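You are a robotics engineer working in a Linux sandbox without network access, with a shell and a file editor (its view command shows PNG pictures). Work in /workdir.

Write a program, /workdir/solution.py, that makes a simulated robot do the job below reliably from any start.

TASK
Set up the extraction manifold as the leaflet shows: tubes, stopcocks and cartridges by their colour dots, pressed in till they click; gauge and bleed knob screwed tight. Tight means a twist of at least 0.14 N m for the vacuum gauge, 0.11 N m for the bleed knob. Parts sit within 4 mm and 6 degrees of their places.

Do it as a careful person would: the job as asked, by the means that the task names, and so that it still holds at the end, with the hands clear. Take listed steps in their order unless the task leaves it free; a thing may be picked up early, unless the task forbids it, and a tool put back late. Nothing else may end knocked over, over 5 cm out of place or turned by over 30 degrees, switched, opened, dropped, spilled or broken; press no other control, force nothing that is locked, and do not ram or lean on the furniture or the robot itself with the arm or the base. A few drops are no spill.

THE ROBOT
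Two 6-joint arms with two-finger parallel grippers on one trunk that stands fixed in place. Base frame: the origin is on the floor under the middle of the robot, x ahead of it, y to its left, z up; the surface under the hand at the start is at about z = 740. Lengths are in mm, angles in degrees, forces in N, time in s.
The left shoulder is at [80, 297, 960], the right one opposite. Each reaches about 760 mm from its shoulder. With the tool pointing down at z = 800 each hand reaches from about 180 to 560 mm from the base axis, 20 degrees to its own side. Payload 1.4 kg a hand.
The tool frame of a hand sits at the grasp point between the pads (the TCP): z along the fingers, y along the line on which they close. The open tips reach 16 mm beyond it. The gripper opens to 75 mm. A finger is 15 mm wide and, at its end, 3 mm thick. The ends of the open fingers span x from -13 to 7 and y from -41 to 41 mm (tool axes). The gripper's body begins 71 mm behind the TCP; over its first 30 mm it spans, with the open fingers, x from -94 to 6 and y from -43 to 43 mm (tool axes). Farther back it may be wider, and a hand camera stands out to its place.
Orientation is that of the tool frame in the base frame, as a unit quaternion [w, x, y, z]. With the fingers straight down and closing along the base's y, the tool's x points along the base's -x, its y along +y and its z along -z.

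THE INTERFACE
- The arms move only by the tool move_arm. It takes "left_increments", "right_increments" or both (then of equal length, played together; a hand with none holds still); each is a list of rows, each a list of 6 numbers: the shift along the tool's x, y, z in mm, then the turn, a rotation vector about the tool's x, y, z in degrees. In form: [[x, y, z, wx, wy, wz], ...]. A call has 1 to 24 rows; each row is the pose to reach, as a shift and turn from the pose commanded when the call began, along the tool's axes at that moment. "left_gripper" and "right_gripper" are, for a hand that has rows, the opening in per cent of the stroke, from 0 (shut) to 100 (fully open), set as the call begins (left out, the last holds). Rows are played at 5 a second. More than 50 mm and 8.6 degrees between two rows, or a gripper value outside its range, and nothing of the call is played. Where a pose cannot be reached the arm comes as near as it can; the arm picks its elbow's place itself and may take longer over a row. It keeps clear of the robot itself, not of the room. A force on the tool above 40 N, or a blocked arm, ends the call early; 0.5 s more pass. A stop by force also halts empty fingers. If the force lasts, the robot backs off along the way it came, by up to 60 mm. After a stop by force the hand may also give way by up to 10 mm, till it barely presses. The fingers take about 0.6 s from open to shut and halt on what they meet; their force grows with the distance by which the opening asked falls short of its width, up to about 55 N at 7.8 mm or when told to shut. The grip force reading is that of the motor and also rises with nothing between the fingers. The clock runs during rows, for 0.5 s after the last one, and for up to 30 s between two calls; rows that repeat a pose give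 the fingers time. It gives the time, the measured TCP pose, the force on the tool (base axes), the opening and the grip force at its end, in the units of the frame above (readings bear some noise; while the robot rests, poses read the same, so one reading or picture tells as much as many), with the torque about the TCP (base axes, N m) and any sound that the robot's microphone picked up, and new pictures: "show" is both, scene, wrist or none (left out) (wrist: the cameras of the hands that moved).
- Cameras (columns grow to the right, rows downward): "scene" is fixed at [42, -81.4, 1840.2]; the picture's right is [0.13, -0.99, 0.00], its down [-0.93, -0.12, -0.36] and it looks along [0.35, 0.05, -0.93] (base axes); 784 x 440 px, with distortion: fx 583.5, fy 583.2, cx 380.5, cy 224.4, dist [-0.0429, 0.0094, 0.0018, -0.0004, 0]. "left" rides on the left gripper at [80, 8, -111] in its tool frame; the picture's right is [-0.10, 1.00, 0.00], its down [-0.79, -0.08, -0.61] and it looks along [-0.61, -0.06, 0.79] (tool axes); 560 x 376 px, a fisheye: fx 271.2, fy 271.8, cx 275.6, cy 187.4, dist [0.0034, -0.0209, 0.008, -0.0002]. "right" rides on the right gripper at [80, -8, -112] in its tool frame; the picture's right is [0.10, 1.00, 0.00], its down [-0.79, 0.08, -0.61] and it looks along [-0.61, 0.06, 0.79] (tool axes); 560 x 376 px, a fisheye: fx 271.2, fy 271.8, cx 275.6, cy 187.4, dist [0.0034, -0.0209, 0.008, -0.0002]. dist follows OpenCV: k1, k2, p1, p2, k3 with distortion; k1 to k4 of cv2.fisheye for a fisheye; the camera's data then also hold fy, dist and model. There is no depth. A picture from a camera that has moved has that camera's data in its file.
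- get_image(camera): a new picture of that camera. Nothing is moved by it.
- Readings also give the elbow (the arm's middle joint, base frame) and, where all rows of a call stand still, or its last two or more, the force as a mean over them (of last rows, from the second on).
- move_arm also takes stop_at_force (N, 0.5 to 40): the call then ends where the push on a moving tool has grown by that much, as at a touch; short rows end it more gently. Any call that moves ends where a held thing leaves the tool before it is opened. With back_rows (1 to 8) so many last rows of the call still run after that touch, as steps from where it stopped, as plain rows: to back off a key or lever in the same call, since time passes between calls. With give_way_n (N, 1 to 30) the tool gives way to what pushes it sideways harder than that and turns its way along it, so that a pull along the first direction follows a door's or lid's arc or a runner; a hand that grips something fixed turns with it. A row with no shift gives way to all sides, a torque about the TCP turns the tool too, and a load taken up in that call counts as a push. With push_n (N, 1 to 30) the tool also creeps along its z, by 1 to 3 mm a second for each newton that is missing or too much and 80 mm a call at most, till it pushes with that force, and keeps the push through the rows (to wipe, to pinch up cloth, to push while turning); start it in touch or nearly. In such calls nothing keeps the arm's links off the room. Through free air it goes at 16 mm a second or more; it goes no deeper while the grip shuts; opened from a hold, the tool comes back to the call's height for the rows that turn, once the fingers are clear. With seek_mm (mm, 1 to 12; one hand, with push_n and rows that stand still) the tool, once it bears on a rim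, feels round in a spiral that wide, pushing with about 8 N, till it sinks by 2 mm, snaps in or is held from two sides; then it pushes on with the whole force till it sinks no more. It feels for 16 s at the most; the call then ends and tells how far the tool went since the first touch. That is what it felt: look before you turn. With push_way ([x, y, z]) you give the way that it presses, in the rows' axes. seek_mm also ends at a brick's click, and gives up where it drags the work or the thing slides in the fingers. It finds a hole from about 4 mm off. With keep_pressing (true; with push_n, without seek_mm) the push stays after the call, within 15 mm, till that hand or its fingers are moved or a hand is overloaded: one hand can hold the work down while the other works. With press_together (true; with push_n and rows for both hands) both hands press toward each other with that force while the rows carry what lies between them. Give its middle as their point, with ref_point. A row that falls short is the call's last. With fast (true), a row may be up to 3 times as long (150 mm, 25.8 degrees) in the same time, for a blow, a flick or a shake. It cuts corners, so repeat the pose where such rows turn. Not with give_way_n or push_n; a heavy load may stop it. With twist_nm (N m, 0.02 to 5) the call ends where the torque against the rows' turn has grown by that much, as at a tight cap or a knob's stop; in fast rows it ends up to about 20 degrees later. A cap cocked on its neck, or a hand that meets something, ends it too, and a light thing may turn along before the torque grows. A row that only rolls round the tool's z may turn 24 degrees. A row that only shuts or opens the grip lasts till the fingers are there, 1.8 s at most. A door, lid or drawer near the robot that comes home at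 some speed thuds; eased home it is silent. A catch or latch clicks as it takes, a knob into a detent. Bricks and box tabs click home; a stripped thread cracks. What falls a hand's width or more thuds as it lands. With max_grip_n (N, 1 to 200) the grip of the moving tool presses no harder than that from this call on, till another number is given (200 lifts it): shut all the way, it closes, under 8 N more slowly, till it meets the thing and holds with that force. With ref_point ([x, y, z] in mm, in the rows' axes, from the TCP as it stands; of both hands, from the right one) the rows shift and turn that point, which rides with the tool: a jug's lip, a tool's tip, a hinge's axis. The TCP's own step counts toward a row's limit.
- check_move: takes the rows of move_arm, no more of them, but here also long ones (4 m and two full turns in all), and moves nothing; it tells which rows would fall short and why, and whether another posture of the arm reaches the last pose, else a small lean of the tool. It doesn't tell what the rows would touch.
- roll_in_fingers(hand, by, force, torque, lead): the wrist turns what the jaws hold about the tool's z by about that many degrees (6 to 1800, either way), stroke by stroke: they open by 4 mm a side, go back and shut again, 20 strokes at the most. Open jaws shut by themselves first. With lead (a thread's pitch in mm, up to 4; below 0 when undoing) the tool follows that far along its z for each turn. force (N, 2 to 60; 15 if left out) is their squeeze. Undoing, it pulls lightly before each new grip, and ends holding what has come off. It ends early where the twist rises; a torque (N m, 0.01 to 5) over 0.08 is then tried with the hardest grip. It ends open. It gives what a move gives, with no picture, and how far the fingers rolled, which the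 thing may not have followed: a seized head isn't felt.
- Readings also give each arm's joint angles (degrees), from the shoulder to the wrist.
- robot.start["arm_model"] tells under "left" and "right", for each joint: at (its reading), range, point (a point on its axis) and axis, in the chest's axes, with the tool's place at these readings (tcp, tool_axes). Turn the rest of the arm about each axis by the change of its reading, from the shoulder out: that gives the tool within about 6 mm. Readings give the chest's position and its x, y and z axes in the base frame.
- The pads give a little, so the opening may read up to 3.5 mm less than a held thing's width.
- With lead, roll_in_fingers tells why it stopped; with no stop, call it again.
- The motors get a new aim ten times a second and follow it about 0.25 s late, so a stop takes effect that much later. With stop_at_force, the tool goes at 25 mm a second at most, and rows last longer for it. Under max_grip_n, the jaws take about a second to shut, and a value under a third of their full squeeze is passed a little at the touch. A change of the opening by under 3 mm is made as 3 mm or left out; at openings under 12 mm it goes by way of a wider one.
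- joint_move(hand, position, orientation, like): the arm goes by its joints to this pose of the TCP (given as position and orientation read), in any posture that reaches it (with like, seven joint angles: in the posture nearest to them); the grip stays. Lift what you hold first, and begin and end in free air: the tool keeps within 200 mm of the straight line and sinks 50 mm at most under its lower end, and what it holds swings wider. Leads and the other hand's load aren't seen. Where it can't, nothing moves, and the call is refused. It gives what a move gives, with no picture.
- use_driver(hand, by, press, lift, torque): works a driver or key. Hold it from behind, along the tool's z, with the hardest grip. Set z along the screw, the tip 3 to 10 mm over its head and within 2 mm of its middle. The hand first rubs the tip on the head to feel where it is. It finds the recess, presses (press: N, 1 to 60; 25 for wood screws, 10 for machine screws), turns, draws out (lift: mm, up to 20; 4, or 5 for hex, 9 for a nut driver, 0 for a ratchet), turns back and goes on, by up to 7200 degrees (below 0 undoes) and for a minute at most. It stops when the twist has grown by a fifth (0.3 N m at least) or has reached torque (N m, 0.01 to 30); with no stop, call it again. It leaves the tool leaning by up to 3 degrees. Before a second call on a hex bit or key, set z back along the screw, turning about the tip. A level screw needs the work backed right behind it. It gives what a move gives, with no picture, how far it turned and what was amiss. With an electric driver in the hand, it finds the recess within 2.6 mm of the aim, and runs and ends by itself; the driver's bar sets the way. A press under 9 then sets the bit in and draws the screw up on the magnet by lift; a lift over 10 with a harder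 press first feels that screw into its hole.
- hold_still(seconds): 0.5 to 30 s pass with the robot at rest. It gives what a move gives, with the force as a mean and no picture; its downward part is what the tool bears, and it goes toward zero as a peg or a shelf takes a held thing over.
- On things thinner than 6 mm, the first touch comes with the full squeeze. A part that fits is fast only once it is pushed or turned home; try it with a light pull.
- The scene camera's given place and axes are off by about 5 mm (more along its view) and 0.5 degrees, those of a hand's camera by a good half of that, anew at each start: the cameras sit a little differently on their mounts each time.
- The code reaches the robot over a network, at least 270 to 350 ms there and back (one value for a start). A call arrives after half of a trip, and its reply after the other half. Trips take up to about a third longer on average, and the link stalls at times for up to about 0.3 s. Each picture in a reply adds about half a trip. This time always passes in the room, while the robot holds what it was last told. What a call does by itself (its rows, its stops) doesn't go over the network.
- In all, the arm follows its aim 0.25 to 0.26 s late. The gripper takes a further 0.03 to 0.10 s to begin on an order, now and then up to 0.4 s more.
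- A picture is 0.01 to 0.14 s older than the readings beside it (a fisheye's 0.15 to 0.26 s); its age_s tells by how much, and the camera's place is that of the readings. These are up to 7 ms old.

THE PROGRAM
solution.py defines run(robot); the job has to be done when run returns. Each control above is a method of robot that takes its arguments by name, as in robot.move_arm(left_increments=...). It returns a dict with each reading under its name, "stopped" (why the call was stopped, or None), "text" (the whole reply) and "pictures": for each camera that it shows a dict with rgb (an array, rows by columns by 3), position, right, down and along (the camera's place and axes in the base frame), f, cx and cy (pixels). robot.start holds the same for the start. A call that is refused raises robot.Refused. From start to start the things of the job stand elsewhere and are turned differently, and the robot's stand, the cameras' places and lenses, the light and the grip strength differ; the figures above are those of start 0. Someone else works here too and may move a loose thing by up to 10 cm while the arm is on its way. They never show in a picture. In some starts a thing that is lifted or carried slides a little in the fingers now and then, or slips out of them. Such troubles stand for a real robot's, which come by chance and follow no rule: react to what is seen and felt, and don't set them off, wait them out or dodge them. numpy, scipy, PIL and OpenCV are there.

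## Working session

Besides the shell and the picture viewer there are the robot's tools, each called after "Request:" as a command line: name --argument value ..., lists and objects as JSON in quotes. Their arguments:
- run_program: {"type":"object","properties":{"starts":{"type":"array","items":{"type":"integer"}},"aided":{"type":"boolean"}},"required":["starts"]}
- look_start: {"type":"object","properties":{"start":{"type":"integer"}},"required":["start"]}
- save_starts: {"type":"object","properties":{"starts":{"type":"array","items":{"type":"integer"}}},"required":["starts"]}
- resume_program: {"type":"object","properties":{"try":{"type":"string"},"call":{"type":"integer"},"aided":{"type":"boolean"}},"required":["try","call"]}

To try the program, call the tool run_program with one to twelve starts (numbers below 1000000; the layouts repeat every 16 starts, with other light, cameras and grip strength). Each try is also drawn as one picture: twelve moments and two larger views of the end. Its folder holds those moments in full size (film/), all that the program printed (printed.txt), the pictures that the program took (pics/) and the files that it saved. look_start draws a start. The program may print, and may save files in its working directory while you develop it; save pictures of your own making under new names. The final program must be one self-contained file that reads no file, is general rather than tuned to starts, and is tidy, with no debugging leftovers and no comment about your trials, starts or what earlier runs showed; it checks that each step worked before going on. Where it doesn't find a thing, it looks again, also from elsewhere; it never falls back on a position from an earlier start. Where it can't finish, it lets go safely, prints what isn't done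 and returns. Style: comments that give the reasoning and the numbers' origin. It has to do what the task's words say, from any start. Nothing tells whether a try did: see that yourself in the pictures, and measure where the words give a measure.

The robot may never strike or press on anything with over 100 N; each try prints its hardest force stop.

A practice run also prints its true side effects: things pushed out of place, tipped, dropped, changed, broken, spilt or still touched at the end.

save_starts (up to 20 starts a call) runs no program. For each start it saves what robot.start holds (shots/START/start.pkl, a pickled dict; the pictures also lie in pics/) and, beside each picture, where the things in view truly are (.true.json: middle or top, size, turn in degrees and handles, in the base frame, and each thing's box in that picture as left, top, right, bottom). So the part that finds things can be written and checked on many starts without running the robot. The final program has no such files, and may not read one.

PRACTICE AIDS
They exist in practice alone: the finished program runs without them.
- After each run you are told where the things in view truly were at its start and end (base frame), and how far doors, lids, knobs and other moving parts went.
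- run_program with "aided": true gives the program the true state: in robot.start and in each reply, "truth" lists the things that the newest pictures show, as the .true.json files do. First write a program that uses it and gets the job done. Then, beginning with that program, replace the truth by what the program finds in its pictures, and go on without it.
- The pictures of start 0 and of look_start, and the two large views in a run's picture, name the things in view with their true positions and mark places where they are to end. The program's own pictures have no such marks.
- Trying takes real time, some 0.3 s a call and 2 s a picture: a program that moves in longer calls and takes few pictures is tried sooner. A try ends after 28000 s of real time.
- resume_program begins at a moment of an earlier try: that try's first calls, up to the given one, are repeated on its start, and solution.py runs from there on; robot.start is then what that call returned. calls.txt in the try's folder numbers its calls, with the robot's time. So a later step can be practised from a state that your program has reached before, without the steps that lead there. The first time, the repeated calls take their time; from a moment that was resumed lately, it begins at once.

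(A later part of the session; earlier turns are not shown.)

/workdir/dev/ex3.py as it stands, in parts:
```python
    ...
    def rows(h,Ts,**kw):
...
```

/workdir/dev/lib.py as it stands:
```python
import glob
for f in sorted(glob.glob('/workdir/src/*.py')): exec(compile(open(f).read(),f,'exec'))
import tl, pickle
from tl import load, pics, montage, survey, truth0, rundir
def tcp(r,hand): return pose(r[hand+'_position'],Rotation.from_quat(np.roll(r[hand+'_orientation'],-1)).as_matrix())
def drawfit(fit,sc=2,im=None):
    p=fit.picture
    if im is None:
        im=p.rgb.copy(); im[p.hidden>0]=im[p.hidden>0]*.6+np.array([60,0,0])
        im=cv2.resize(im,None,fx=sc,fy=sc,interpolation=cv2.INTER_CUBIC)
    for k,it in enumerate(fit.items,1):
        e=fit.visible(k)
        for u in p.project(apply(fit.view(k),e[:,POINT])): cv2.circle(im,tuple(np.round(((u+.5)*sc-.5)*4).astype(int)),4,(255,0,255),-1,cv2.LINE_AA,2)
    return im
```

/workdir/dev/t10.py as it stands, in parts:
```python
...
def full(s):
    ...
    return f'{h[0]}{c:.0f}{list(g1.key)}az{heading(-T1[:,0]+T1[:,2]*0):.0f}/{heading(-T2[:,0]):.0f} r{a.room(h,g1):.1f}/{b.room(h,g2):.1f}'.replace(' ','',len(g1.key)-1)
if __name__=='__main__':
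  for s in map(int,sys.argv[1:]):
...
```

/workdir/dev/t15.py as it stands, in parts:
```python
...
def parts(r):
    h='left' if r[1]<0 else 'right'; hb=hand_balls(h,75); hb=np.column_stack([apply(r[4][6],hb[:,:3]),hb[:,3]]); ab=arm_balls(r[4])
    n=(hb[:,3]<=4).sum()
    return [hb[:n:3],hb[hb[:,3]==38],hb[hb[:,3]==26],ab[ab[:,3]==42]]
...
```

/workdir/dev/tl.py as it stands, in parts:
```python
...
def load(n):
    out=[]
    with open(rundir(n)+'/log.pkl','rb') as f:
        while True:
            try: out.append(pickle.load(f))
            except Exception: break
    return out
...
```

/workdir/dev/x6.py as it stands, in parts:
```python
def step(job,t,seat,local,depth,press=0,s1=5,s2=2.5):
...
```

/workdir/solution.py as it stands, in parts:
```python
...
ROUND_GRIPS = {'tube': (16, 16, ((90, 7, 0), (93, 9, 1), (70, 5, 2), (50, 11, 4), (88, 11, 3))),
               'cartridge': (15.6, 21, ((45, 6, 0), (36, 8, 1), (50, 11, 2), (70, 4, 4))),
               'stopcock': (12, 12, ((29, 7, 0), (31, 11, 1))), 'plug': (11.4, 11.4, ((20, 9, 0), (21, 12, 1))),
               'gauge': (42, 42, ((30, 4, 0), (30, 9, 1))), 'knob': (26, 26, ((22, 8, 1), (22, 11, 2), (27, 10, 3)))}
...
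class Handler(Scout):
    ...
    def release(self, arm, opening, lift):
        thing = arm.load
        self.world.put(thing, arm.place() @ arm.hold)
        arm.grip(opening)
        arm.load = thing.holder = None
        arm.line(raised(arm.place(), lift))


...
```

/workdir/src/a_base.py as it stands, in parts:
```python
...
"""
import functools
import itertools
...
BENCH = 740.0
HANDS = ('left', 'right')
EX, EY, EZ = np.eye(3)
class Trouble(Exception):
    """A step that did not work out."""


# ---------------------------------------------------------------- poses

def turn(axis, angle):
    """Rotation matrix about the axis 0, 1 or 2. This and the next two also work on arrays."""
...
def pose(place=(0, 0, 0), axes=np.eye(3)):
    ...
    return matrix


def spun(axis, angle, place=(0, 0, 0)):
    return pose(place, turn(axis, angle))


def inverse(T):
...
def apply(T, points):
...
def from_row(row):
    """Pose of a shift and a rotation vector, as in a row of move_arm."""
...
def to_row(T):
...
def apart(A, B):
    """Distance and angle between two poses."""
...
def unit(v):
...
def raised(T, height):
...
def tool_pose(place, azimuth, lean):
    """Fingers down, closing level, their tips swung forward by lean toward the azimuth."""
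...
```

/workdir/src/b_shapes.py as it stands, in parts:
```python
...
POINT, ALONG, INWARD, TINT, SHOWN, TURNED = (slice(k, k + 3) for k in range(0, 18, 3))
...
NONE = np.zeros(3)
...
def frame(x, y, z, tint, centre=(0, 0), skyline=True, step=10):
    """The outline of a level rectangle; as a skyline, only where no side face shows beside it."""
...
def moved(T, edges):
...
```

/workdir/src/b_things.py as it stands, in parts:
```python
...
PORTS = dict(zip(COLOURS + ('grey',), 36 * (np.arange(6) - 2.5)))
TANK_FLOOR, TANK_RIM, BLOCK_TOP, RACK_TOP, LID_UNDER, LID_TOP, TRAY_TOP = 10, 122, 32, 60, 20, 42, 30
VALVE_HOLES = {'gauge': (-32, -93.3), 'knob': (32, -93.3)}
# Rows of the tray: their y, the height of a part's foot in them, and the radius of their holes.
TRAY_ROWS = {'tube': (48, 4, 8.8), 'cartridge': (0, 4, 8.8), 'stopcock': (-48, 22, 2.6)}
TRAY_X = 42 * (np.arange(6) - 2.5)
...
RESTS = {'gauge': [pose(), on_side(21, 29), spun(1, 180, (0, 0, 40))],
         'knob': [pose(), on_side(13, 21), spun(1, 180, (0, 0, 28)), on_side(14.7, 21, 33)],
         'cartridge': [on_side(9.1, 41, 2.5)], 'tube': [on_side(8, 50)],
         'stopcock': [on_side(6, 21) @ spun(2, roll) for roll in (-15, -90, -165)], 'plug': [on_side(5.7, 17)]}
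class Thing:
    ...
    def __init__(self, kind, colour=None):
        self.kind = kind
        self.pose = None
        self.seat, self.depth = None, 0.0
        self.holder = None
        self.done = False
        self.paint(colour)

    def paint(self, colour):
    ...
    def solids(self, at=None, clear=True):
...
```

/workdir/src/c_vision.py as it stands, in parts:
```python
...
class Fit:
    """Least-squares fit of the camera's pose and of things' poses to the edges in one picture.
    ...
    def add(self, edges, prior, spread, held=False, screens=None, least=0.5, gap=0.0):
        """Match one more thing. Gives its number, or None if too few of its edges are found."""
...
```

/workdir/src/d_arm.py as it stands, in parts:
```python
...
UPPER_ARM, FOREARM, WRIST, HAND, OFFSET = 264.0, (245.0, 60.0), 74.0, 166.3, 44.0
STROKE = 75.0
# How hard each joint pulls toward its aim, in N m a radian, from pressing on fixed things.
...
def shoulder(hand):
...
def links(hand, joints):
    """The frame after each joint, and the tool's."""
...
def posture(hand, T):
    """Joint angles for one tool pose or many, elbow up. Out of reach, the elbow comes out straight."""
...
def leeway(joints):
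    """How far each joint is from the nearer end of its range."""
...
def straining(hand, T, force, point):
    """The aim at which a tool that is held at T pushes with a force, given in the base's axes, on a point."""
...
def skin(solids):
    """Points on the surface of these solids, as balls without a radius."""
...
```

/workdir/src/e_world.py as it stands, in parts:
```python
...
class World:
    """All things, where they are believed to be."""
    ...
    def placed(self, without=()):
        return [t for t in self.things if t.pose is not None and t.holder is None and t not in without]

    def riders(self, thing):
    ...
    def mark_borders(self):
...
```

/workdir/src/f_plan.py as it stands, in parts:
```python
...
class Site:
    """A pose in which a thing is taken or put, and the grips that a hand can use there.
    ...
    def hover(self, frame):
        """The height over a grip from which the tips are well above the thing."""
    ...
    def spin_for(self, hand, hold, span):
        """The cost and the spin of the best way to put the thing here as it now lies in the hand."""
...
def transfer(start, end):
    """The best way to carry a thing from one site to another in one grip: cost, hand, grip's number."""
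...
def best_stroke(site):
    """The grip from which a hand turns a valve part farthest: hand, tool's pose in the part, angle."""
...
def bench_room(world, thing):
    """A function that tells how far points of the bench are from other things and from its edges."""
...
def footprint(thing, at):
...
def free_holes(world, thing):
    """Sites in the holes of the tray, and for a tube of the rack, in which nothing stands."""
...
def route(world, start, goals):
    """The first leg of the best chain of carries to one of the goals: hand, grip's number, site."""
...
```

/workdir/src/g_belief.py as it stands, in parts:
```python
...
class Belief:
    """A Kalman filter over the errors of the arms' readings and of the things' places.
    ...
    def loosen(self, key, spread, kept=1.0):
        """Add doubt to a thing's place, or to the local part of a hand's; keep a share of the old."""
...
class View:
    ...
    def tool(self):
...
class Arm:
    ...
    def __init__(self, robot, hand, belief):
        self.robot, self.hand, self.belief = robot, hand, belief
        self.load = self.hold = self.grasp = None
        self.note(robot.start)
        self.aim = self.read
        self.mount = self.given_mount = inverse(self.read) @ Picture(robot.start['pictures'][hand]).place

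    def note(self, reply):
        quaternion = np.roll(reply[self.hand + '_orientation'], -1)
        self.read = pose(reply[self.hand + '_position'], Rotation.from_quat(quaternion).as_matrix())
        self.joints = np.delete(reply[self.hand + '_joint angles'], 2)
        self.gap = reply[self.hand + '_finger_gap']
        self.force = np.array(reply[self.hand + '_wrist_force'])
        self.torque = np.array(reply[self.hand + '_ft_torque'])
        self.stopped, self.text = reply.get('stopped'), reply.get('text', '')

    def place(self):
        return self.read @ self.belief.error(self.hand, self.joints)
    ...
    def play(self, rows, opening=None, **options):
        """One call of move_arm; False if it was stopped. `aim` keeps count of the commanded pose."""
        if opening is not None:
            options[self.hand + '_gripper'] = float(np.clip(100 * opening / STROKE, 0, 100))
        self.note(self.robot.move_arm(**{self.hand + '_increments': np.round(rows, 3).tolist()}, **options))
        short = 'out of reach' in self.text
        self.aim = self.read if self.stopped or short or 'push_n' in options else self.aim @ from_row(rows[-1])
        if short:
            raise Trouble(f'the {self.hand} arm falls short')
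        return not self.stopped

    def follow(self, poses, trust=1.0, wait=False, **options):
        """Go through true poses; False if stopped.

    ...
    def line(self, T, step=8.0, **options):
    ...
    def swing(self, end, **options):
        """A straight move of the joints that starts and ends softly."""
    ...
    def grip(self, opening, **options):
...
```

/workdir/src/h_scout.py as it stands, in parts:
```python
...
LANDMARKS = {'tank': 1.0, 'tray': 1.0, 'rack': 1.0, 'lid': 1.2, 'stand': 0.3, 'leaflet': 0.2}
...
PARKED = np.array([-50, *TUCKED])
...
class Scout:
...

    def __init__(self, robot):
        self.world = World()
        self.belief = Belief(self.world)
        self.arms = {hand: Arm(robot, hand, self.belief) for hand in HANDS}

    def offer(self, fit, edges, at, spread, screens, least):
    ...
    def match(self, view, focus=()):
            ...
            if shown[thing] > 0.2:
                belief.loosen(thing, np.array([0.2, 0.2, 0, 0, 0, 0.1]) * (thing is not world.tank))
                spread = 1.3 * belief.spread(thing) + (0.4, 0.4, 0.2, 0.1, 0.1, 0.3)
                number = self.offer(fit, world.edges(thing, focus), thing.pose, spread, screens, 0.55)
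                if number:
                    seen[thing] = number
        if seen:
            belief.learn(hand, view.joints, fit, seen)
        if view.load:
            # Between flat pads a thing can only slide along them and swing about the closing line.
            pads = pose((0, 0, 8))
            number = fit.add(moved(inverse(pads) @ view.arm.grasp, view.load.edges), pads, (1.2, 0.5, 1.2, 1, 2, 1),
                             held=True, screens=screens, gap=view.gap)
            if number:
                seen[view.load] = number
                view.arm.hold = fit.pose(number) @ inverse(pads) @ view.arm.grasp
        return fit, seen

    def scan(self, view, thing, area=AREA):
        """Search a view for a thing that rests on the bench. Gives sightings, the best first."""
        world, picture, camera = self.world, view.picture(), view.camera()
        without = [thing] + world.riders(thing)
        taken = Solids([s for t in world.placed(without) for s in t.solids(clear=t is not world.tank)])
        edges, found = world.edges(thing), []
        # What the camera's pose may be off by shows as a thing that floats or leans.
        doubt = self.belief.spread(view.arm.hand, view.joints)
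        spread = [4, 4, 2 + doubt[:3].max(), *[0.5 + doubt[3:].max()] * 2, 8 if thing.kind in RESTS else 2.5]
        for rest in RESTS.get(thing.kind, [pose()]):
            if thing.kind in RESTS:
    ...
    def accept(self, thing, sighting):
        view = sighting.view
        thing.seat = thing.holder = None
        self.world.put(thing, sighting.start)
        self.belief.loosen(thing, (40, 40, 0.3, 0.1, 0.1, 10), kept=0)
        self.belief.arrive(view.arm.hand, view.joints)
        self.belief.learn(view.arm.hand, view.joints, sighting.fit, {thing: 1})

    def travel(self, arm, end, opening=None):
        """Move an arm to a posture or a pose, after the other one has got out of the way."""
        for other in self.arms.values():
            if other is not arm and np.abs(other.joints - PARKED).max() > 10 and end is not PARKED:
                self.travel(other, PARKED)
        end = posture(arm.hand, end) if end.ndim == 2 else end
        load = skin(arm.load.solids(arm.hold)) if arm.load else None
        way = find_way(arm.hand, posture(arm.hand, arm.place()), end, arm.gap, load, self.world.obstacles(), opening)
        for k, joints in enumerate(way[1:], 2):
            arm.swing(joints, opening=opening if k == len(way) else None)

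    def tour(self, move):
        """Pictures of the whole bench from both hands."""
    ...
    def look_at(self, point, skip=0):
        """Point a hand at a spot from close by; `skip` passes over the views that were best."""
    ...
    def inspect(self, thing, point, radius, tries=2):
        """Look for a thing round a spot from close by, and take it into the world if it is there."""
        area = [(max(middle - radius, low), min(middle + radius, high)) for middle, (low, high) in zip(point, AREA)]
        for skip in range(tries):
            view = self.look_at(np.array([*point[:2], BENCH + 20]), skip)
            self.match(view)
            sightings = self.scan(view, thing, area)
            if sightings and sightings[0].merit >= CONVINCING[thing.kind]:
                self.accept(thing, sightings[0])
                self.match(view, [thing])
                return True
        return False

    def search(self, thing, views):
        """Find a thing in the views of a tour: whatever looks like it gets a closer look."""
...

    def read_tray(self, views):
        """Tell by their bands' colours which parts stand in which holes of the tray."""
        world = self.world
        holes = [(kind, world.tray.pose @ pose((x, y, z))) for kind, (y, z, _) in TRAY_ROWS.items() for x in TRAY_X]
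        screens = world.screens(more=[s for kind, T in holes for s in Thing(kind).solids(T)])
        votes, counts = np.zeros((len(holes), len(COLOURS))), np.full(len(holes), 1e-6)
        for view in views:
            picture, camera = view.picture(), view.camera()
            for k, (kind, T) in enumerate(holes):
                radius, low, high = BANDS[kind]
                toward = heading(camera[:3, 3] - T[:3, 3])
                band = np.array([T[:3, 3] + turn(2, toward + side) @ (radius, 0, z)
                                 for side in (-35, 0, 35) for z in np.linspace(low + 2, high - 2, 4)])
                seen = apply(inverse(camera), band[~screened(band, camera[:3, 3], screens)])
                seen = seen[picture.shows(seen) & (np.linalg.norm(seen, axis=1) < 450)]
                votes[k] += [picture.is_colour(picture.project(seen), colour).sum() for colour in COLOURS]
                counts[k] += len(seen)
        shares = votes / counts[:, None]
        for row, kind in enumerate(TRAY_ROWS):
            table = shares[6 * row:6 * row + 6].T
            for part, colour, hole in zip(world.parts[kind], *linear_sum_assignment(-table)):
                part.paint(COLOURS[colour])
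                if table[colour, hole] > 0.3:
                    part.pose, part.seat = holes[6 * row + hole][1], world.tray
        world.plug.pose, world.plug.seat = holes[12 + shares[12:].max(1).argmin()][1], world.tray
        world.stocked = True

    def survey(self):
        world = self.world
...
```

```bash
cd /workdir && cat > src/i_hands.py <<'EOF'


# ---------------------------------------------------------------- taking and placing

# Where to try next if a part misses its hole: across and along the closing line. Across comes
# first, as only that way can a part have shifted between the pads.
ASIDE = ((0, 0), (0, 0), (1.5, 0), (-1.5, 0), (0, 1.5), (0, -1.5), (3, 0), (-3, 0), (4.5, 0), (-4.5, 0))


class Handler(Scout):
    """Takes things and puts them down, each time aiming from a picture taken just before."""

    def lower(self, arm, T, step):
        """Go down to a pose or till something bears; friction can fake a light touch, so it is tried twice."""
        for force in (6, 11):
            if arm.line(T, step, stop_at_force=force) or arm.place()[2, 3] < T[2, 3] + 6.5:
                return

    def approach(self, arm, site, frame_, opening):
        """Bring the open fingers round a thing."""
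        thing = site.thing

        def at(height):
            return raised(thing.pose @ frame_, height)

        self.travel(arm, at(site.hover(frame_)), opening)
        self.confirm(arm, thing)
        if max(apart(site.at, thing.pose)) > 6:
            raise Trouble(f'the {thing.name} is not quite where it seemed')
        if site.hover(frame_) > 36:
            arm.line(at(site.hover(frame_) - 9), 4)
        arm.line(at(18), 6)
        if thing.seat is None:
            self.confirm(arm, thing)
        self.lower(arm, at(0), 4)
        if apart(arm.place(), at(0))[0] > 7:
            thing.astray = thing.seat is None
            raise Trouble(f'the fingers do not get round the {thing.name}')

    def take(self, arm, site, number):
        thing, table = site.thing, site.table
        frame_, width, span = table.frame[number], table.width[number], table.span[number]
        opening = site.opening(arm.hand, frame_, span)
        self.approach(arm, site, frame_, opening)
        # The pads bring a thing into the middle and square it to themselves; the rest of a miss stays.
        miss = to_row(inverse(arm.place()) @ thing.pose @ frame_) * (1, 0, 1, 0, 1, 0)
        arm.grip(0, max_grip_n=200)
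        if not width - PAD_GIVE < arm.gap < span + 2.5:
            arm.grip(opening)
            thing.astray = thing.seat is None or arm.gap < width
            raise Trouble(f'the fingers missed the {thing.name}')
        arm.load, arm.width, arm.span = thing, width, span
        arm.hold = arm.grasp = from_row(miss) @ inverse(frame_)
        thing.holder, thing.seat = arm, None
        self.lifted_from = site
        arm.line(raised(arm.place(), site.lift))

    def put(self, arm, site):
        """Set the held thing into a site and let go of it."""
        thing, planned, spin = arm.load, None, None

        def at(height, aside=NONE):
            return pose(aside + height * EZ) @ site.place() @ spin @ inverse(arm.hold)

        for attempt, (across, along) in enumerate(ASIDE):
            # A thing that has slid far in the fingers needs another pose of the hand.
            for _ in range(2):
                if planned is None or max(apart(planned, arm.hold)) > 6:
                    planned, (cost, spin) = arm.hold, site.spin_for(arm.hand, arm.hold, arm.span)
                    if np.isinf(cost):
                        raise Trouble(f'the {thing.name} lies badly in the hand')
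                    self.travel(arm, at(site.lift))
                    if site.seat is self.world.tray:
                        self.confirm(arm, site.seat)
                    else:
                        self.match(arm.view())
            arm.line(at(site.depth + 8), 3.5)
            self.match(arm.view())
            closing = unit(at(0)[:3, 1] * (1, 1, 0))
            aside = across * np.cross(closing, EZ) + along * closing
            # Two short steps use up the joints' friction before the part meets the rim.
            for height in (4.5, 2):
                arm.line(at(site.depth + height, aside), 2, stop_at_force=8)
            if site.seat is self.world.lid:
                arm.line(at(site.depth - 4, aside), 1.5)
                seated = self.click_home(arm, site, trusting=attempt % 2)
            else:
                self.lower(arm, at(-4, aside), 2 if site.depth < 30 else 4.5)
                seated = self.offset(arm, site)[2] < max(3.5, site.depth / 6)
            if seated:
                if site.seat is self.world.tank and thing.kind in VALVE_HOLES:
                    arm.press(8)
                self.release(arm, site, spin)
                return
            arm.line(raised(arm.place(), site.depth + 8 - self.offset(arm, site)[2]), 5, trust=0)
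        raise Trouble(f'the {thing.name} does not go in')

    def offset(self, arm, site):
        """How far the foot of the thing in the hand is from its place."""
        return (arm.place() @ arm.hold - site.place())[:3, 3]

    def click_home(self, arm, site, trusting):
        """Press a part into its socket till it snaps. False if it has missed the socket."""
        arm.heard = ''
        arm.press(4)
        offset = self.offset(arm, site)
        if np.hypot(*offset[:2]) > 7 or offset[2] < -4 or offset[2] > site.depth - 1 + 3 * trusting:
            return 'snap' in arm.heard
        # The fits take up to 25 N, and friction in the joints eats a quarter of what is asked.
        for force in (24, 34, 42):
            arm.press(force)
            if 'snap' in arm.heard:
                arm.load.done = True
                return True
            if self.offset(arm, site)[2] > site.depth - 2.5:
                return False
        # It is in but has not snapped. Pulling it out would lift the lid, so it stays for another press.
        return True

    def release(self, arm, site, spin):
        thing = arm.load
        frame_ = spin @ inverse(arm.hold)
        arm.load = thing.holder = None
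        self.settle(thing, site, spin)
        arm.relax()
        arm.grip(site.opening(arm.hand, frame_, arm.span))
        arm.line(raised(arm.place(), site.hover(frame_)))

    def set_down(self, arm):
        """Get rid of a held thing where it can be taken anew: in a free hole, or else on the bench."""
        thing = arm.load
        for find in (free_holes, free_spots):
            sites = find(self.world, thing)
            costs = [site.spin_for(arm.hand, arm.hold, arm.span)[0] for site in sites]
            for k in np.argsort(costs)[:2]:
                if arm.load and np.isfinite(costs[k]):
                    with contextlib.suppress(Trouble):
                        self.put(arm, sites[k])
        if arm.load:
            self.let_go(arm)

    def let_go(self, arm):
        """Lower a held thing, as it lies in the hand, onto the most open spot in reach."""
        thing, room = arm.load, bench_room(self.world, arm.load)
        joints = posture(arm.hand, tool_pose(shoulder(arm.hand) * (1, 1, 0) + (350, 0, BENCH + 150), 0, 10))
        poses = [links(arm.hand, np.r_[swing, joints[1:]])[6] for swing in range(-50, 70, 5)]
        self.travel(arm, max(poses, key=lambda T: room(footprint(thing, T @ arm.hold)).min()))
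        arm.line(raised(arm.place(), -128), 5, stop_at_force=8)
        arm.lose()
        arm.grip(STROKE)
        arm.withdraw()

    def drag(self, site):
        """Pull the lid along the bench toward where it can be lifted."""
        pull = best_drag(self.world, site)
        if pull is None:
            raise Impasse('the lid is out of reach')
        hand, frame_, hook, shift = pull
        arm, opening = self.arms[hand], 60 if hook else 32
        self.approach(arm, site, frame_, opening)
        if not hook:
            arm.grip(0, max_grip_n=30)
        # The soft wrist is set against the lid's friction of about 2 N, and a hook is kept down.
        start, force = arm.place(), 2 * unit(shift) - 1.0 * hook * EZ
        count = int(np.linalg.norm(shift) / 7) + 1
        arm.follow([straining(hand, pose(shift * k / count) @ start, force * min(1, k / 3), 16 * EZ)
                    for k in range(1, count + 1)], 0, stop_at_force=18)
        arm.relax()
        self.world.put(site.thing, pose((arm.place() - start)[:3, 3] * (1, 1, 0)) @ site.thing.pose)
        site.thing.astray = True
        arm.grip(opening)
        arm.withdraw()

    def recover(self, thing, sites):
        """Get back to empty hands and a known place for the thing."""
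        for arm in self.arms.values():
            arm.withdraw()
            if arm.load:
                self.set_down(arm)
        if thing.astray:
            self.relocate(thing, [site for site in [self.lifted_from, *sites] if site and site.thing is thing])

    def bring(self, thing, goals):
        """Carry a thing to one of the sites that `goals` gives, with as many stops and new tries as it needs."""
        sites, reason = [], 'it takes too many stops'
        for _ in range(10):
            try:
                self.recover(thing, sites)
                local = thing.pose if thing.seat is None else inverse(thing.seat.pose) @ thing.pose
                start, ends = Site(self.world, thing, thing.seat, local, thing.depth), goals()
                leg = route(self.world, start, ends)
                if leg:
                    hand, number, *sites = leg
                    self.take(self.arms[hand], start, number)
                    self.put(self.arms[hand], sites[0])
                    if sites[0] in ends:
                        return
                elif thing is self.world.lid:
                    self.drag(start)
                else:
                    raise Impasse(f'no hand can bring the {thing.name} to its place')
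            except Impasse:
                raise
            except Trouble as trouble:
                reason = trouble
        raise Impasse(f'gave up on the {thing.name}: {reason}')
EOF
cat > src/j_job.py <<'EOF'


# ---------------------------------------------------------------- the job

# Valve parts: how deep they drop before the thread takes, how deep they end, the pitch, and a
# grip that slips at about 0.35 N m. So the fingers act as a torque wrench, at twice what is asked.
THREADS = {'gauge': (6, 10, 1.25, 21), 'knob': (1, 8, 1.1, 26)}
# The rise of the twist, over what the joints' friction takes, that counts as tight.
TIGHT = 0.17


class Job(Handler):
    """The steps of the leaflet."""

    def fit(self, thing, seat, place, depth):
        self.bring(thing, lambda: [Site(self.world, thing, seat, pose(place), depth)])

    def fit_valve(self, thing):
        first = THREADS[thing.kind][0]
        self.fit(thing, self.world.tank, (*VALVE_HOLES[thing.kind], BLOCK_TOP - first), first)
        self.screw(thing)

    def screw(self, thing):
        """Turn a valve part clockwise, stroke by stroke, till the fingers slip on it."""
        world, (first, last, pitch, squeeze) = self.world, THREADS[thing.kind]
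        hole = pose((*VALVE_HOLES[thing.kind], BLOCK_TOP))
        hand, frame_, angle = best_stroke(Site(world, thing, world.tank, raised(hole, -last)))
        arm, width = self.arms[hand], ROUND_GRIPS[thing.kind][0]
        angles, opening = np.linspace(0, angle, int(angle / 7.5) + 2), width + 2 * SLACK
        thing.pose = world.tank.pose @ raised(hole, -first)
        self.approach(arm, Site(world, thing, world.tank, raised(hole, -first)), frame_, opening)

        def stroke(turned, shut):
            """To and fro once. Gives the twist at the far end."""
            def at(angle_, depth):
                return world.tank.pose @ raised(hole, -min(depth, last)) @ spun(2, -angle_) @ frame_

            # In the first turn the hand runs ahead of the thread, which presses the part into it.
            depth, lead = first + pitch * turned / 360, pitch / 360 + shut * (turned < 360) / angle
            arm.follow([at(a, depth + lead * a) for a in angles[1:]], 0, shut, opening=0 if shut else opening,
                       max_grip_n=squeeze)
            twist, caught = arm.torque[2], abs(arm.gap - width) < PAD_GIVE or not shut
            if shut and turned < 360 <= turned + angle:
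                caught = caught and self.holds_fast(arm)
            if not caught:
                arm.grip(opening)
                thing.astray = True
                raise Trouble(f'the thread of the {thing.name} does not take')
            arm.follow([at(a, depth + pitch * angle * shut / 360) for a in angles[-2::-1]], 0, shut, opening=opening)
            return twist

        twists = [stroke(0, False)]
        for turned in range(0, round(360 * ((last - first) / pitch + 3)), angle):
            twists.append(stroke(turned, True))
            if len(twists) > 3 and min(twists[-3:]) > max(np.median(twists[:-3]), 0) + TIGHT:
                thing.pose, thing.depth, thing.done = world.tank.pose @ raised(hole, -last), last, True
                arm.withdraw()
                return
        raise Impasse(f'the {thing.name} does not get tight')

    def holds_fast(self, arm):
        """Try the part in the fingers with a light pull."""
        start = arm.place()
        arm.line(raised(start, 9), 1.5, stop_at_force=7)
        rise = (arm.place() - start)[2, 3]
        arm.line(start, 2, trust=0)
        return rise < 5.5

    def fit_into_tank(self, thing, height):
        """The rack and the lid: a picture has to show them in place."""
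        tank = self.world.tank
        self.fit(thing, tank, (0, 0, height), TANK_RIM - height)
        arm = min(self.arms.values(), key=lambda some: apart(some.place(), tank.pose)[0])
        for skip in range(3):
            if thing in self.match(self.look_at(apply(tank.pose, (0, 0, 140)), skip) if skip else arm.view())[1]:
                if max(apart(thing.pose, raised(tank.pose, height))) < 4:
                    thing.done = True
                    return
        raise Trouble(f'the {thing.name} does not sit right')

    def fit_tube(self, tube):
        self.fit(tube, self.world.rack, (PORTS[tube.colour], 0, 4), RACK_TOP - 4)
        tube.done = True

    def stand_up(self, part):
        """A lying part goes into the tray first, while the lid is not yet in the way."""
        if part.seat is None:
            with contextlib.suppress(Trouble):
                self.bring(part, lambda: free_holes(self.world, part))

    def fit_on_lid(self, part):
        """Stopcocks and the plug go 7 mm into the lid, cartridges 8 mm into the stopcocks."""
        lid, x = self.world.lid, PORTS[part.colour or 'grey']
        height, depth = (LID_TOP + 20, 8) if part.kind == 'cartridge' else (LID_TOP - 7, 7)
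        if part.kind == 'cartridge' and not any(t.kind == 'stopcock' and t.colour == part.colour for t in self.world.riders(lid)):
            raise Impasse(f'the {part.name} has no stopcock to go on')
        if part.seat is lid:
            self.press_again(part)
        else:
            self.fit(part, lid, (x, 0, height), depth)
        if not part.done:
            raise Trouble(f'the {part.name} was not heard to click')

    def press_again(self, part):
        """Press a part that stands in its socket, with the grip that suits that place best."""
        site = Site(self.world, part, part.seat, inverse(part.seat.pose) @ part.pose, part.depth)
        cost, hand, number = transfer(site, site)
        if np.isinf(cost):
            raise Impasse(f'no hand gets at the {part.name}')
        arm, frame_ = self.arms[hand], site.table.frame[number]
        self.seize(arm, site, number)
        self.click_home(arm, site, trusting=True)
        self.release(arm, site, frame_ @ arm.hold)

    def attempt(self, step, things):
        """Do a step for each of the things; one that fails is tried again after the others."""
        for _ in range(3):
            for thing in things:
                if not thing.done:
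                    try:
                        step(thing)
                    except Trouble as trouble:
                        self.reasons[thing] = trouble
        return all(thing.done for thing in things)

    def assemble(self):
        world = self.world
        self.survey()
        # From the far port to the near one, so that nothing is carried over parts that stand already.
        tubes, cartridges, stopcocks = (sorted(world.parts[kind], key=lambda t: -PORTS[t.colour]) for kind in TRAY_ROWS)
        self.attempt(self.fit_valve, [world.gauge, world.knob])
        if self.attempt(lambda rack: self.fit_into_tank(rack, TANK_FLOOR), [world.rack]) and self.attempt(self.fit_tube, tubes):
            for cartridge in cartridges:
                self.stand_up(cartridge)
            if self.attempt(lambda lid: self.fit_into_tank(lid, LID_HEIGHT), [world.lid]):
                self.attempt(self.fit_on_lid, [world.plug] + stopcocks)
                self.attempt(self.fit_on_lid, cartridges)

    def finish(self):
        """Empty hands, out of the way, and a word on what is left."""
        for arm in self.arms.values():
            with contextlib.suppress(Trouble):
                arm.withdraw()
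                if arm.load:
                    self.set_down(arm)
                self.travel(arm, PARKED)
        world = self.world
        for thing in world.things:
            if not thing.done and thing not in (world.tank, world.tray, world.stand, world.leaflet):
                print(f'Not done: the {thing.name} ({self.reasons.get(thing, "an earlier step failed")}).')


def run(robot):
    job = Job(robot)
    try:
        job.assemble()
    except Trouble as trouble:
        print(f'Stopped: {trouble}.')
    job.finish()
EOF
python - <<'EOF'
def sub(f,a,b,c=1):
    f='/workdir/src/'+f; s=open(f).read(); assert a in s,(f,a); open(f,'w').write(s.replace(a,b,c))
open('/workdir/dev/sub.py','w').write('''def sub(f,a,b,c=1):
    f='/workdir/src/'+f if '/' not in f else f; s=open(f).read(); assert a in s,(f,a); open(f,'w').write(s.replace(a,b,c))
''')
sub('a_base.py','import functools','import contextlib\nimport functools')
sub('a_base.py','''work out."""
''','''work out."""


class Impasse(Trouble):
    """A step that will not work out by trying it again at once."""
''')
sub('b_things.py','VALVE_HOLES =','LID_HEIGHT = 104\nVALVE_HOLES =')
sub('b_things.py','''        self.done = False
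''','''        self.astray = self.vouched = self.done = False
''')
sub('d_arm.py','STROKE = 75.0','STROKE, PAD_GIVE = 75.0, 4.0')
sub('g_belief.py','# ----','\n\n# ----')
sub('h_scout.py','# ----','\n\n# ----')
sub('g_belief.py','''        self.load = self.hold = self.grasp = None
''','''        self.load = self.hold = self.grasp = self.width = self.span = None
        self.refuge, self.heard = 0.0, ''
''')
sub('g_belief.py','''reply.get('text', '')
''','''reply.get('text', '')
        self.heard += self.text.partition('heard')[2]
''')
sub('g_belief.py','''        self.note(self.robot.move_arm(**{self.hand + '_increments': np.round(rows, 3).tolist()}, **options))
        short = 'out of reach' in self.text
        self.aim = self.read if self.stopped or short or 'push_n' in options else self.aim @ from_row(rows[-1])
        if short:''','''        try:
            self.note(self.robot.move_arm(**{self.hand + '_increments': np.round(rows, 3).tolist()}, **options))
        except self.robot.Refused as refusal:
            raise Trouble(f'a move was refused: {refusal}') from refusal
        short = 'out of reach' in self.text
        self.aim = self.read if self.stopped or short else self.aim @ from_row(rows[-1])
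        if self.load and self.gap < self.width - PAD_GIVE:
            raise Trouble(f'the {self.lose().name} slipped out')
        if short:''')
s=open('/workdir/src/g_belief.py').read()
s+='''
    def relax(self):
        """Take off what the hand still presses with."""
        if apart(self.aim, self.read)[0] > 2:
            self.follow([self.place()] * int(apart(self.aim, self.read)[1] / 8 + 1), 0)

    def press(self, force):
        """Press the held thing straight down, and ease off again.

        The wrist is far softer than the shoulder, so a plain push down would lever the thing sideways.
        """
        start = self.place()
        rise = np.linspace(0, 1, int(force / 5) + 3)[1:]
        shares = np.r_[rise, 1, 1, rise[-2::-1]]
        self.follow([straining(self.hand, raised(start, -min(3, force / 8) * reached), -force * share * EZ, self.hold[:3, 3])
                     for share, reached in zip(shares, np.maximum.accumulate(shares))], 0)
        self.follow([raised(start, (self.place() - start)[2, 3])] * 2, 0)

    def lose(self):
        """Note that the held thing is no longer in the hand."""
        thing, self.load = self.load, None
        thing.pose, thing.holder, thing.astray = self.place() @ self.hold, None, True
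        return thing

    def withdraw(self):
        """Straight up to the height at which the last travel ended, which is in free air."""
        rise, self.refuge = self.refuge - self.place()[2, 3], 0.0
        if rise > 5:
            self.relax()
            self.line(raised(self.place(), rise))
'''
open('/workdir/src/g_belief.py','w').write(s)
sub('h_scout.py','''        if view.load:
            # Between flat pads a thing can only slide along them and swing about the closing line.
            pads = pose((0, 0, 8))
            number = fit.add(moved(inverse(pads) @ view.arm.grasp, view.load.edges), pads, (1.2, 0.5, 1.2, 1, 2, 1),
                             held=True, screens=screens, gap=view.gap)
            if number:
                seen[view.load] = number
                view.arm.hold = fit.pose(number) @ inverse(pads) @ view.arm.grasp
        return fit, seen
''','''        if view.load:
            self.match_load(view, picture)
        return fit, seen

    def match_load(self, view, picture):
        """See how a thing lies in the hand: between flat pads it can slide and swing about the closing line.

        A large slide is only believed if it explains the picture clearly better than a small one.
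        """
        arm, pads, best, least = view.arm, pose((0, 0, 8)), None, 0
        edges, grasp = moved(inverse(pads) @ arm.grasp, view.load.edges), arm.grasp
        screens = self.world.screens(more=view.load.solids(view.tool() @ grasp, False))
        for spread in ((1.2, 0.5, 1.2, 1, 2, 1), (4, 0.5, 4, 1, 8, 1)):
            fit = Fit(picture, view.tool(), arm.mount, [0] * 6)
            if fit.add(edges, pads, spread, True, screens, gap=view.gap) and fit.last['count'] > least:
                best, arm.hold = fit, fit.pose(1) @ inverse(pads) @ grasp
                arm.grasp = arm.hold if least else grasp
            least = 1.25 * fit.last['count'] + 4
        return best
''')
sub('h_scout.py','''        thing.seat = thing.holder = None
        self.world.put(thing, sighting.start)
''','''        thing.seat, thing.depth, thing.astray = None, 0.0, False
        self.world.put(thing, sighting.start)
''')
sub('h_scout.py','''    def travel(''','''    def settle(self, thing, site, spin):
        """Note that a thing now stands at a site. The rack and the lid have play in the tank, so they stay their own."""
        self.world.put(thing, site.place() @ spin)
        thing.seat, thing.depth, thing.astray = None if thing.kind in LANDMARKS else site.seat, site.depth, False
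        self.belief.loosen(thing, (1.2, 1.2, 1, 0.1, 0.1, 0.4) if site.seat else (3, 3, 0.3, 0.1, 0.1, 3), kept=0)

    def travel(''')
sub('h_scout.py','''        for k, joints in enumerate(way[1:], 2):
            arm.swing(joints, opening=opening if k == len(way) else None)
''','''        arm.refuge = 0.0
        for k, joints in enumerate(way[1:], 2):
            arm.swing(joints, opening=opening if k == len(way) else None)
        arm.refuge = arm.place()[2, 3]
''')
sub('h_scout.py','''        load = skin(arm.load.solids(arm.hold)) if arm.load else None
''','''        load, opening = (skin(arm.load.solids(arm.hold)), None) if arm.load else (None, opening)
''')
sub('h_scout.py','''            view = self.look_at(np.array([*point[:2], BENCH + 20]), skip)''','''            view = self.look_at(np.array([*point[:2], BENCH + (20 if thing.kind in RESTS else 80)]), skip)''')
sub('h_scout.py','''    def read_tray(''','''    def confirm(self, arm, thing):
        """Check from the hand's picture that a thing, or the tray that it stands in, has not been moved."""
        loose = thing if thing.seat is None else thing.seat
        fit, seen = self.match(arm.view(), [thing])
        if loose is self.world.tank or loose.depth or loose.vouched:
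            return
        if loose not in seen or fit.items[seen[loose] - 1]['share'] < 0.65:
            before = loose.pose
            self.relocate(loose)
            # Found at the same place, it is only hard to see from here.
            loose.vouched = apart(before, loose.pose)[0] < 6
            raise Trouble(f'the {loose.name} was not seen where it had been')

    def stands_in(self, site):
        """Whether a picture shows the site's thing standing there."""
        thing = site.thing
        fit = self.match(self.look_at(site.own.high.max(0) * EZ + site.at[:3, 3] * (1, 1, 0)))[0]
        screens = self.world.screens(more=thing.solids(site.place(), False))
        return bool(self.offer(fit, thing.edges, site.place(), (1, 1, 2, 2, 2, 2), screens, 0.6))

    def relocate(self, thing, sites=()):
        """Find a thing again: in a hole that it may have dropped into, near its last place, or anywhere."""
        middle = apply(thing.pose, thing.edges[:, POINT].mean(0))
        for arm in self.arms.values():
            arm.withdraw()
        for site in sites:
            if site.seat and np.hypot(*(thing.pose - site.at)[:2, 3]) < 15 and self.stands_in(site):
                self.settle(thing, site, pose())
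                return
        if not self.inspect(thing, middle, 140 if thing.kind in RESTS else 250):
            views = self.tour(self.travel)
            for view in views:
                self.match(view)
            self.search(thing, views)

    def read_tray(''')
sub('h_scout.py','''                    part.pose, part.seat = holes[6 * row + hole][1], world.tray
        world.plug.pose, world.plug.seat = holes[12 + shares[12:].max(1).argmin()][1], world.tray
''','''                    part.pose, part.seat = holes[6 * row + hole][1], world.tray
        world.plug.pose, world.plug.seat = holes[12 + shares[12:].max(1).argmin()][1], world.tray
        for part in world.riders(world.tray):
            part.depth = TRAY_TOP - (part.pose - world.tray.pose)[2, 3]
''')
s=open('/workdir/src/h_scout.py').read(); s+='        world.mark_borders()\n'; open('/workdir/src/h_scout.py','w').write(s)
sub('e_world.py','''        return [t for t in self.things if t.pose is not None and t.holder is None and t not in without]''','''        """Things with a known place; one that fell from a hand has none."""
        return [t for t in self.things if t.pose is not None and t.holder is None and t not in without
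                and not (t.astray and t.pose[2, 3] > BENCH + 30)]''')
sub('i_hands.py','''    def take(self, arm, site, number):
''','''    def seize(self, arm, site, number):
''')
sub('i_hands.py','''        self.lifted_from = site
        arm.line(raised(arm.place(), site.lift))
''','')
sub('i_hands.py','''        thing.holder, thing.seat = arm, None
''','''        thing.holder, thing.seat, thing.vouched = arm, None, False
''')
sub('i_hands.py','''            arm.grip(opening)
            thing.astray = thing.seat is None or arm.gap < width
''','''            thing.astray = thing.seat is None or arm.gap < width
            arm.grip(opening)
''')
sub('i_hands.py','''[site for site in [self.lifted_from, *sites] if site and site.thing is thing])''','sites)')
sub('i_hands.py','''                    hand, number, *sites = leg
                    self.take(self.arms[hand], start, number)
                    self.put(self.arms[hand], sites[0])
                    if sites[0] in ends:
''','''                    hand, number, end = leg
                    arm, sites = self.arms[hand], [start, end]
                    self.seize(arm, start, number)
                    arm.line(raised(arm.place(), start.lift))
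                    self.put(arm, end)
                    if end in ends:
''')
sub('j_job.py','''    def fit(self''','''    def __init__(self, robot):
        super().__init__(robot)
        self.reasons = {}

    def fit(self''')
EOF
cat > dev/dry.py <<'EOF'
# offline dry run of the planner with a fake robot
from t10 import full
from lib import *
import sys,time,copy,traceback
np.set_printoptions(precision=0,suppress=True)
def world_of(s):
    o=full(s); w=World()
    for a,b in zip(w.things,o.things):
        a.paint(b.colour); a.pose=b.pose.copy()
        if b.seat is not None: a.seat=w.tray; a.depth=770-a.pose[2,3]
    if s==15: w.stand.pose=pose((0,-60,0))@w.stand.pose
    w.stocked=True; w.mark_borders(); return w
class FA(Arm):
    def __init__(s,hand,belief):
        s.hand,s.belief=hand,belief; s.load=s.hold=s.grasp=None; s.refuge=0; s.heard=''; s.gap=75; s.joints=PARKED.astype(float); s.read=s.aim=links(hand,s.joints)[6]; s.torque=np.zeros(3); s.n=0; s.rows=0
        s.mount=pose((80,0,-111))
    def play(s,rows,opening=None,**o):
        s.aim=s.read=s.aim@from_row(np.array(rows[-1],float)); s.joints=posture(s.hand,s.read); s.n+=1; s.rows+=len(rows)
        if leeway(s.joints).min()<-1: OUT.append(f'LIMIT{leeway(s.joints).min():.0f}')
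        if opening is not None: s.gap=opening or WIDTH[0]
        s.heard+='snap'; return True
    def view(s): return None
WIDTH=[0]; OUT=[]
class Dry(Job):
    def __init__(s,n):
        s.world=world_of(n); s.belief=Belief(s.world); s.arms={h:FA(h,s.belief) for h in HANDS}; s.reasons={}
    def survey(s): pass
    def match(s,*a): return None,s.world.things
    def confirm(s,*a): pass
    def offset(s,*a): return np.zeros(3)
    def seize(s,arm,site,n):
        t=site.table; WIDTH[0]=t.width[n]; s.c=site.best(arm.hand,t.key[n])[0]
        OUT.append(f"{site.thing.kind[:3]}:{arm.hand[0]}{t.lean[n]:.0f}"+(f"t{t.tilt[n]:.0f}" if t.tilt[n] else '')+(f"h{t.height[n]:.0f}" if site.thing.kind in('cartridge','gauge','knob') else ''))
        Job.seize(s,arm,site,n)
    def put(s,arm,site):
        c=site.spin_for(arm.hand,arm.hold,arm.span)[0]+s.c
        OUT[-1]+=(f"({c:.0f})" if c>14 else '')+('' if site.seat in(s.world.tank,s.world.lid) or (site.seat is s.world.rack and abs(site.local[0,3]-PORTS[site.thing.colour])<1) else '>'+(site.seat.kind if site.seat else f'bench{site.at[:2,3]}^{site.at[2,2]:.0f}'))
        Job.put(s,arm,site)
    def lower(s,arm,T,step): arm.line(raised(T,4) if arm.load else T,step)
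    def screw(s,t):
        w=s.world; hole=pose((*VALVE_HOLES[t.kind],BLOCK_TOP-THREADS[t.kind][1]))
        h,f,a=best_stroke(Site(w,t,w.tank,hole)); OUT.append(f'screw:{h[0]}{a}@{np.degrees(np.arcsin(-f[2,0])):.0f}'); t.done=True; t.pose=w.tank.pose@hole
    def relocate(s,t,sites=()): t.astray=False
    def attempt(s,step,things):
        r=Job.attempt(s,step,things); OUT.append('|'); return r
_bd=best_drag
def best_drag(w,site):
    r=_bd(w,site); OUT.append('drag:'+(f"{r[0][0]}{'hook' if r[2] else 'pinch'}x{r[1][0,3]:.0f}L{np.degrees(np.arcsin(-r[1][2,0])):.0f}t{np.degrees(np.arcsin(r[1][2,1])):.0f}{r[3][:2]}" if r else 'NONE')); return r
_ti=Trouble.__init__
def ti(s,m): OUT.append(f'!{m}!'); Exception.__init__(s,m)
Trouble.__init__=ti
if __name__=='__main__':
  for n in map(int,sys.argv[1:]):
    OUT.clear(); t0=time.time(); j=Dry(n)
    try: j.assemble(); j.finish()
    except Exception: traceback.print_exc()
    print(n,' '.join(OUT)[:1500],f"[{time.time()-t0:.0f}s {sum(a.n for a in j.arms.values())} calls {sum(a.rows for a in j.arms.values())} rows]",flush=True)
EOF
cd dev; export OMP_NUM_THREADS=1 OPENBLAS_NUM_THREADS=1; python dry.py 1 0
```

```text
1 gau:r40h30 screw:l50@-10 kno:r20h22 screw:r40@40 | rac:r15 | tub:l30 tub:r25 tub:l35 tub:r20 tub:l15 | car:l50h58>tray lid:r10 | plu:r5 sto:r25 sto:l15>tray sto:r15 sto:r15 sto:l15 sto:l15 | car:l40h45 car:r20h45 car:r25h45 car:l25h45 car:l25h45 | [16s 409 calls 2701 rows]
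0 gau:r30h30 screw:r120@50 kno:r20h22 screw:r140@40 | rac:r20 | tub:l40 tub:r35 tub:l35 tub:l25 tub:l15 | car:l70h65(16)>tray lid:r10 | plu:r10 sto:r30 sto:l35 sto:r20 sto:l25 sto:l20 | car:l50h45 car:l40h45 car:l40h45 car:l35h45 car:l35h45 | [15s 394 calls 2436 rows]
```

```bash
cd /workdir/dev; export OMP_NUM_THREADS=1 OPENBLAS_NUM_THREADS=1; (timeout 550 python dry.py 2 3 4 5 6 7 8 > o1.txt 2>&1 &) ; timeout 550 python dry.py 9 10 11 12 13 14 15 > o2.txt 2>&1; sleep 15; cat o1.txt o2.txt | grep -v '^Not done' | cut -c1-1100
```

```text
2 gau:r35h30 screw:l110@50 kno:r-5h22 screw:r130@40 | rac:r20 | tub:l40 tub:r55 tub:l45 tub:l30 tub:l40 | car:l70h65(15)>tray lid:r30 | plu:r25 sto:r35 sto:l40 sto:r30 sto:l30 sto:l25 | car:l50h45 car:l45h45 car:l45h45 car:l40h45 car:l35h45 | [13s 395 calls 2475 rows]
3 gau:r45t-10h30(20) screw:r120@50 kno:r25h22 screw:r140@40 | rac:r-5>bench[ 445. -390.]^1 rac:r25 | tub:l35>rack tub:r25 tub:r50 tub:l55 tub:l35 tub:l45 | car:l-55h45(15)>tray lid:r-20 | plu:r20 sto:l60 sto:l50 sto:r35 sto:l40 sto:l35 | car:l60h45 car:l55h45 car:l50h45 car:l45h45 !there is no free way for the arm! car:l45h45 !there is no free way for the arm! car:l45h45 !there is no free way for the arm! car:l45h45 !there is no free way for the arm! car:l45h45 !there is no free way for the arm! car:l45h45 !there is no free way for the arm! car:l45h45 !there is no free way for the arm! car:l45h45 !there is no free way for the arm! car:l45h45 !there is no free way for the arm! car:l45h45 !there is no free way for the arm! !gave up on the yellow cartridge: there is no free way for the arm! car:l40h45 !there is no free way for the arm! car:l40h45 !there is no free way for the arm! car:l40h45 !there is no free way for the arm! car:l40h45 !there is no free way for the arm! car:l40h45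 !there is no free way for the arm! car:l40h45 !there is no free way for the arm! car:l40h45 !there is no f
4 gau:l40h30 screw:r110@50 kno:r35h22 screw:r130@40 | rac:r35 | tub:l30 tub:r65(16) tub:l35 tub:l20 tub:l20 | car:l135h58(19)>bench[325. 101.]^0 car:l60h45>tray lid:r-10>bench[ 460. -330.]^1 lid:r40 | plu:r30 sto:l35 sto:l30 sto:l25 sto:l20 sto:l20 | car:l40h45 car:l40h45 car:l35h45 car:l35h45 car:l35h45 | [17s 426 calls 2614 rows]
5 gau:l40h30 screw:r50@-20 kno:r35h22 screw:l40@40 | rac:r15 | tub:l30 tub:r60 tub:l35 tub:l20 tub:l15 | !no hand can bring the blue cartridge to its place! lid:r0 | plu:l35 sto:l35 sto:l30 sto:l25 sto:l20 sto:l20 | car:l40h45 !no hand can bring the blue cartridge to its place! car:l30h45 car:l35h45 car:l35h45 !no hand can bring the blue cartridge to its place! !no hand can bring the blue cartridge to its place! | [24s 355 calls 2240 rows]
9 gau:r30t10h30 screw:r120@50 kno:r45h22 screw:r140@40 | rac:r25 | tub:r40 tub:r40 tub:l50 tub:r20 tub:r35 | car:l60h45>tray lid:r-20 | plu:r15 sto:r25 sto:r35 sto:r20 sto:l35 sto:l30 | car:l60h45 car:l55h45 car:l50h45 car:l40h45 car:l40h45 | [12s 396 calls 2409 rows]
10 gau:l30h30 screw:l120@50 kno:r30h22 screw:r130@40 | rac:r40 | tub:l40 tub:l20>tray tub:r55 tub:l55 tub:l30 tub:l30 | car:l-60h65(18)>tray lid:r45 | plu:r35 sto:l45 sto:l40 sto:l35 sto:l30 sto:l30 | car:l50h45 car:l45h45 car:l45h45 car:l55h45 car:l40h45 | [17s 413 calls 2464 rows]
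11 gau:r30h30 screw:r120@50 kno:r20h22 screw:r140@40 | rac:r40 | tub:l45 tub:r65(18) tub:l50 tub:l30 tub:l40 | car:l-90h45(22)>bench[390.  95.]^0 car:l55h45>tray !the lid is out of reach! !the lid is out of reach! !the lid is out of reach! | [17s 183 calls 1236 rows]
12 gau:r20h30 screw:r120@50 kno:r140h18>bench[314. -18.]^0 kno:l50h22 screw:r140@40 | rac:r20 | tub:l45 tub:r50 tub:l40 tub:l30 tub:l25 | car:l-55h45(14)>tray !the lid is out of reach! !the lid is out of reach! !the lid is out of reach! | [16s 178 calls 1243 rows]
13 gau:l20h30 screw:l110@50 kno:r20h22 screw:r130@40 | rac:r40 | tub:l20 tub:l10 tub:l25 tub:l20 tub:l10 | car:l70h65(20)>tray lid:r35 | plu:l20 sto:l20 sto:l20 sto:l20 sto:l20 sto:l20 | car:l25h45 car:l35h45 car:l35h45 car:l25h45 car:l25h45 | [14s 388 calls 2310 rows]
14 gau:r30h30 screw:r120@50 kno:r30h22 screw:r140@40 | rac:r25 | tub:l45 tub:r55 tub:l45 tub:l30 tub:l25 | car:l-90h45>bench[370. 326.]^0 car:l50h45>tray lid:r-10 | plu:r20 sto:r45 sto:l45 sto:r30 sto:l30 sto:l25 | car:l55h45 car:l50h45 car:l45h45 car:l40h45 car:l35h45 | [20s 421 calls 2629 rows]
15 gau:r0h30 screw:l20@50 kno:r-5h22 screw:l30@40 | rac:r10 | tub:r25 tub:r5 tub:l35 tub:r20 tub:r20 | car:l-55h45(14)>tray lid:r10 | !no hand can bring the plug to its place! sto:r15 sto:l40 sto:r10 sto:l30 sto:r15 !no hand can bring the plug to its place! !no hand can bring the plug to its place! | car:r30h45 car:r15h45 car:r15h45 car:r15h45 car:r20h45 | [15s 370 calls 2463 rows]
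```

```bash
cd /workdir/dev; pgrep -af dry.py; cat o1.txt | grep -v '^Not done' | cut -c1-900 | tail -n +5; cat ../src/j_job.py | wc -l
```

```text
6 gau:r-100h30>bench[340.  25.]^0 gau:l55h30 screw:r120@50 kno:l35h22 screw:r140@40 | rac:r15 | tub:r50 tub:r40 tub:l55 tub:r35 tub:r45 | car:l65h58>tray lid:r0 | plu:r10 sto:r25 sto:r30 sto:r20 sto:l40 sto:r20 | car:l60h45 car:l55h45 car:l55h45 car:l45h45 car:l45h45 | [18s 429 calls 2664 rows]
7 gau:r20h30 screw:r50@-30 kno:l40h22 screw:l40@40 | rac:r15 | tub:l35 tub:r25 tub:l35 tub:r20 tub:l15 | car:l65h58>tray lid:r0 | plu:r5 sto:l40 sto:l35 sto:r15 sto:l20 sto:l20 | car:l45h45 car:r15h45 car:l35h45 car:r20h45 car:l35h45 | [15s 415 calls 2833 rows]
8 gau:r20h30 screw:r130@50 kno:r140h18>bench[330. -18.]^0 kno:l60h22 screw:r140@40 | rac:r25 | tub:r60 tub:r45 tub:l45>rack tub:r20 tub:r40 tub:r50 | car:l-55h45>tray lid:r30 | plu:r15 sto:r35 sto:r45 sto:r20 sto:l50 sto:r30 | car:l70h70 car:r60h45 car:l60h45 !there is no free way for the arm! car:l60h45 !there is no free way for the arm! car:l60h45 !there is no free way for the arm! car:l60h45 !there is no free way for the arm! car:l60h45 !there is no free way for the arm! car:l60h45 !there is no free way for the arm! car:l60h45 !there is no free way for the arm! car:l60h45 !there is no free way for the arm! car:l60h45 !there is no free way for the arm! car:l60h45 !there is no free way for the arm! !gave up on the green cartridge: there is no free way for the arm! car:r35h45 !there is no free way for the arm! car:r35h45 !there is no free way for the arm! car:r35h45 !there is no free way
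163
```

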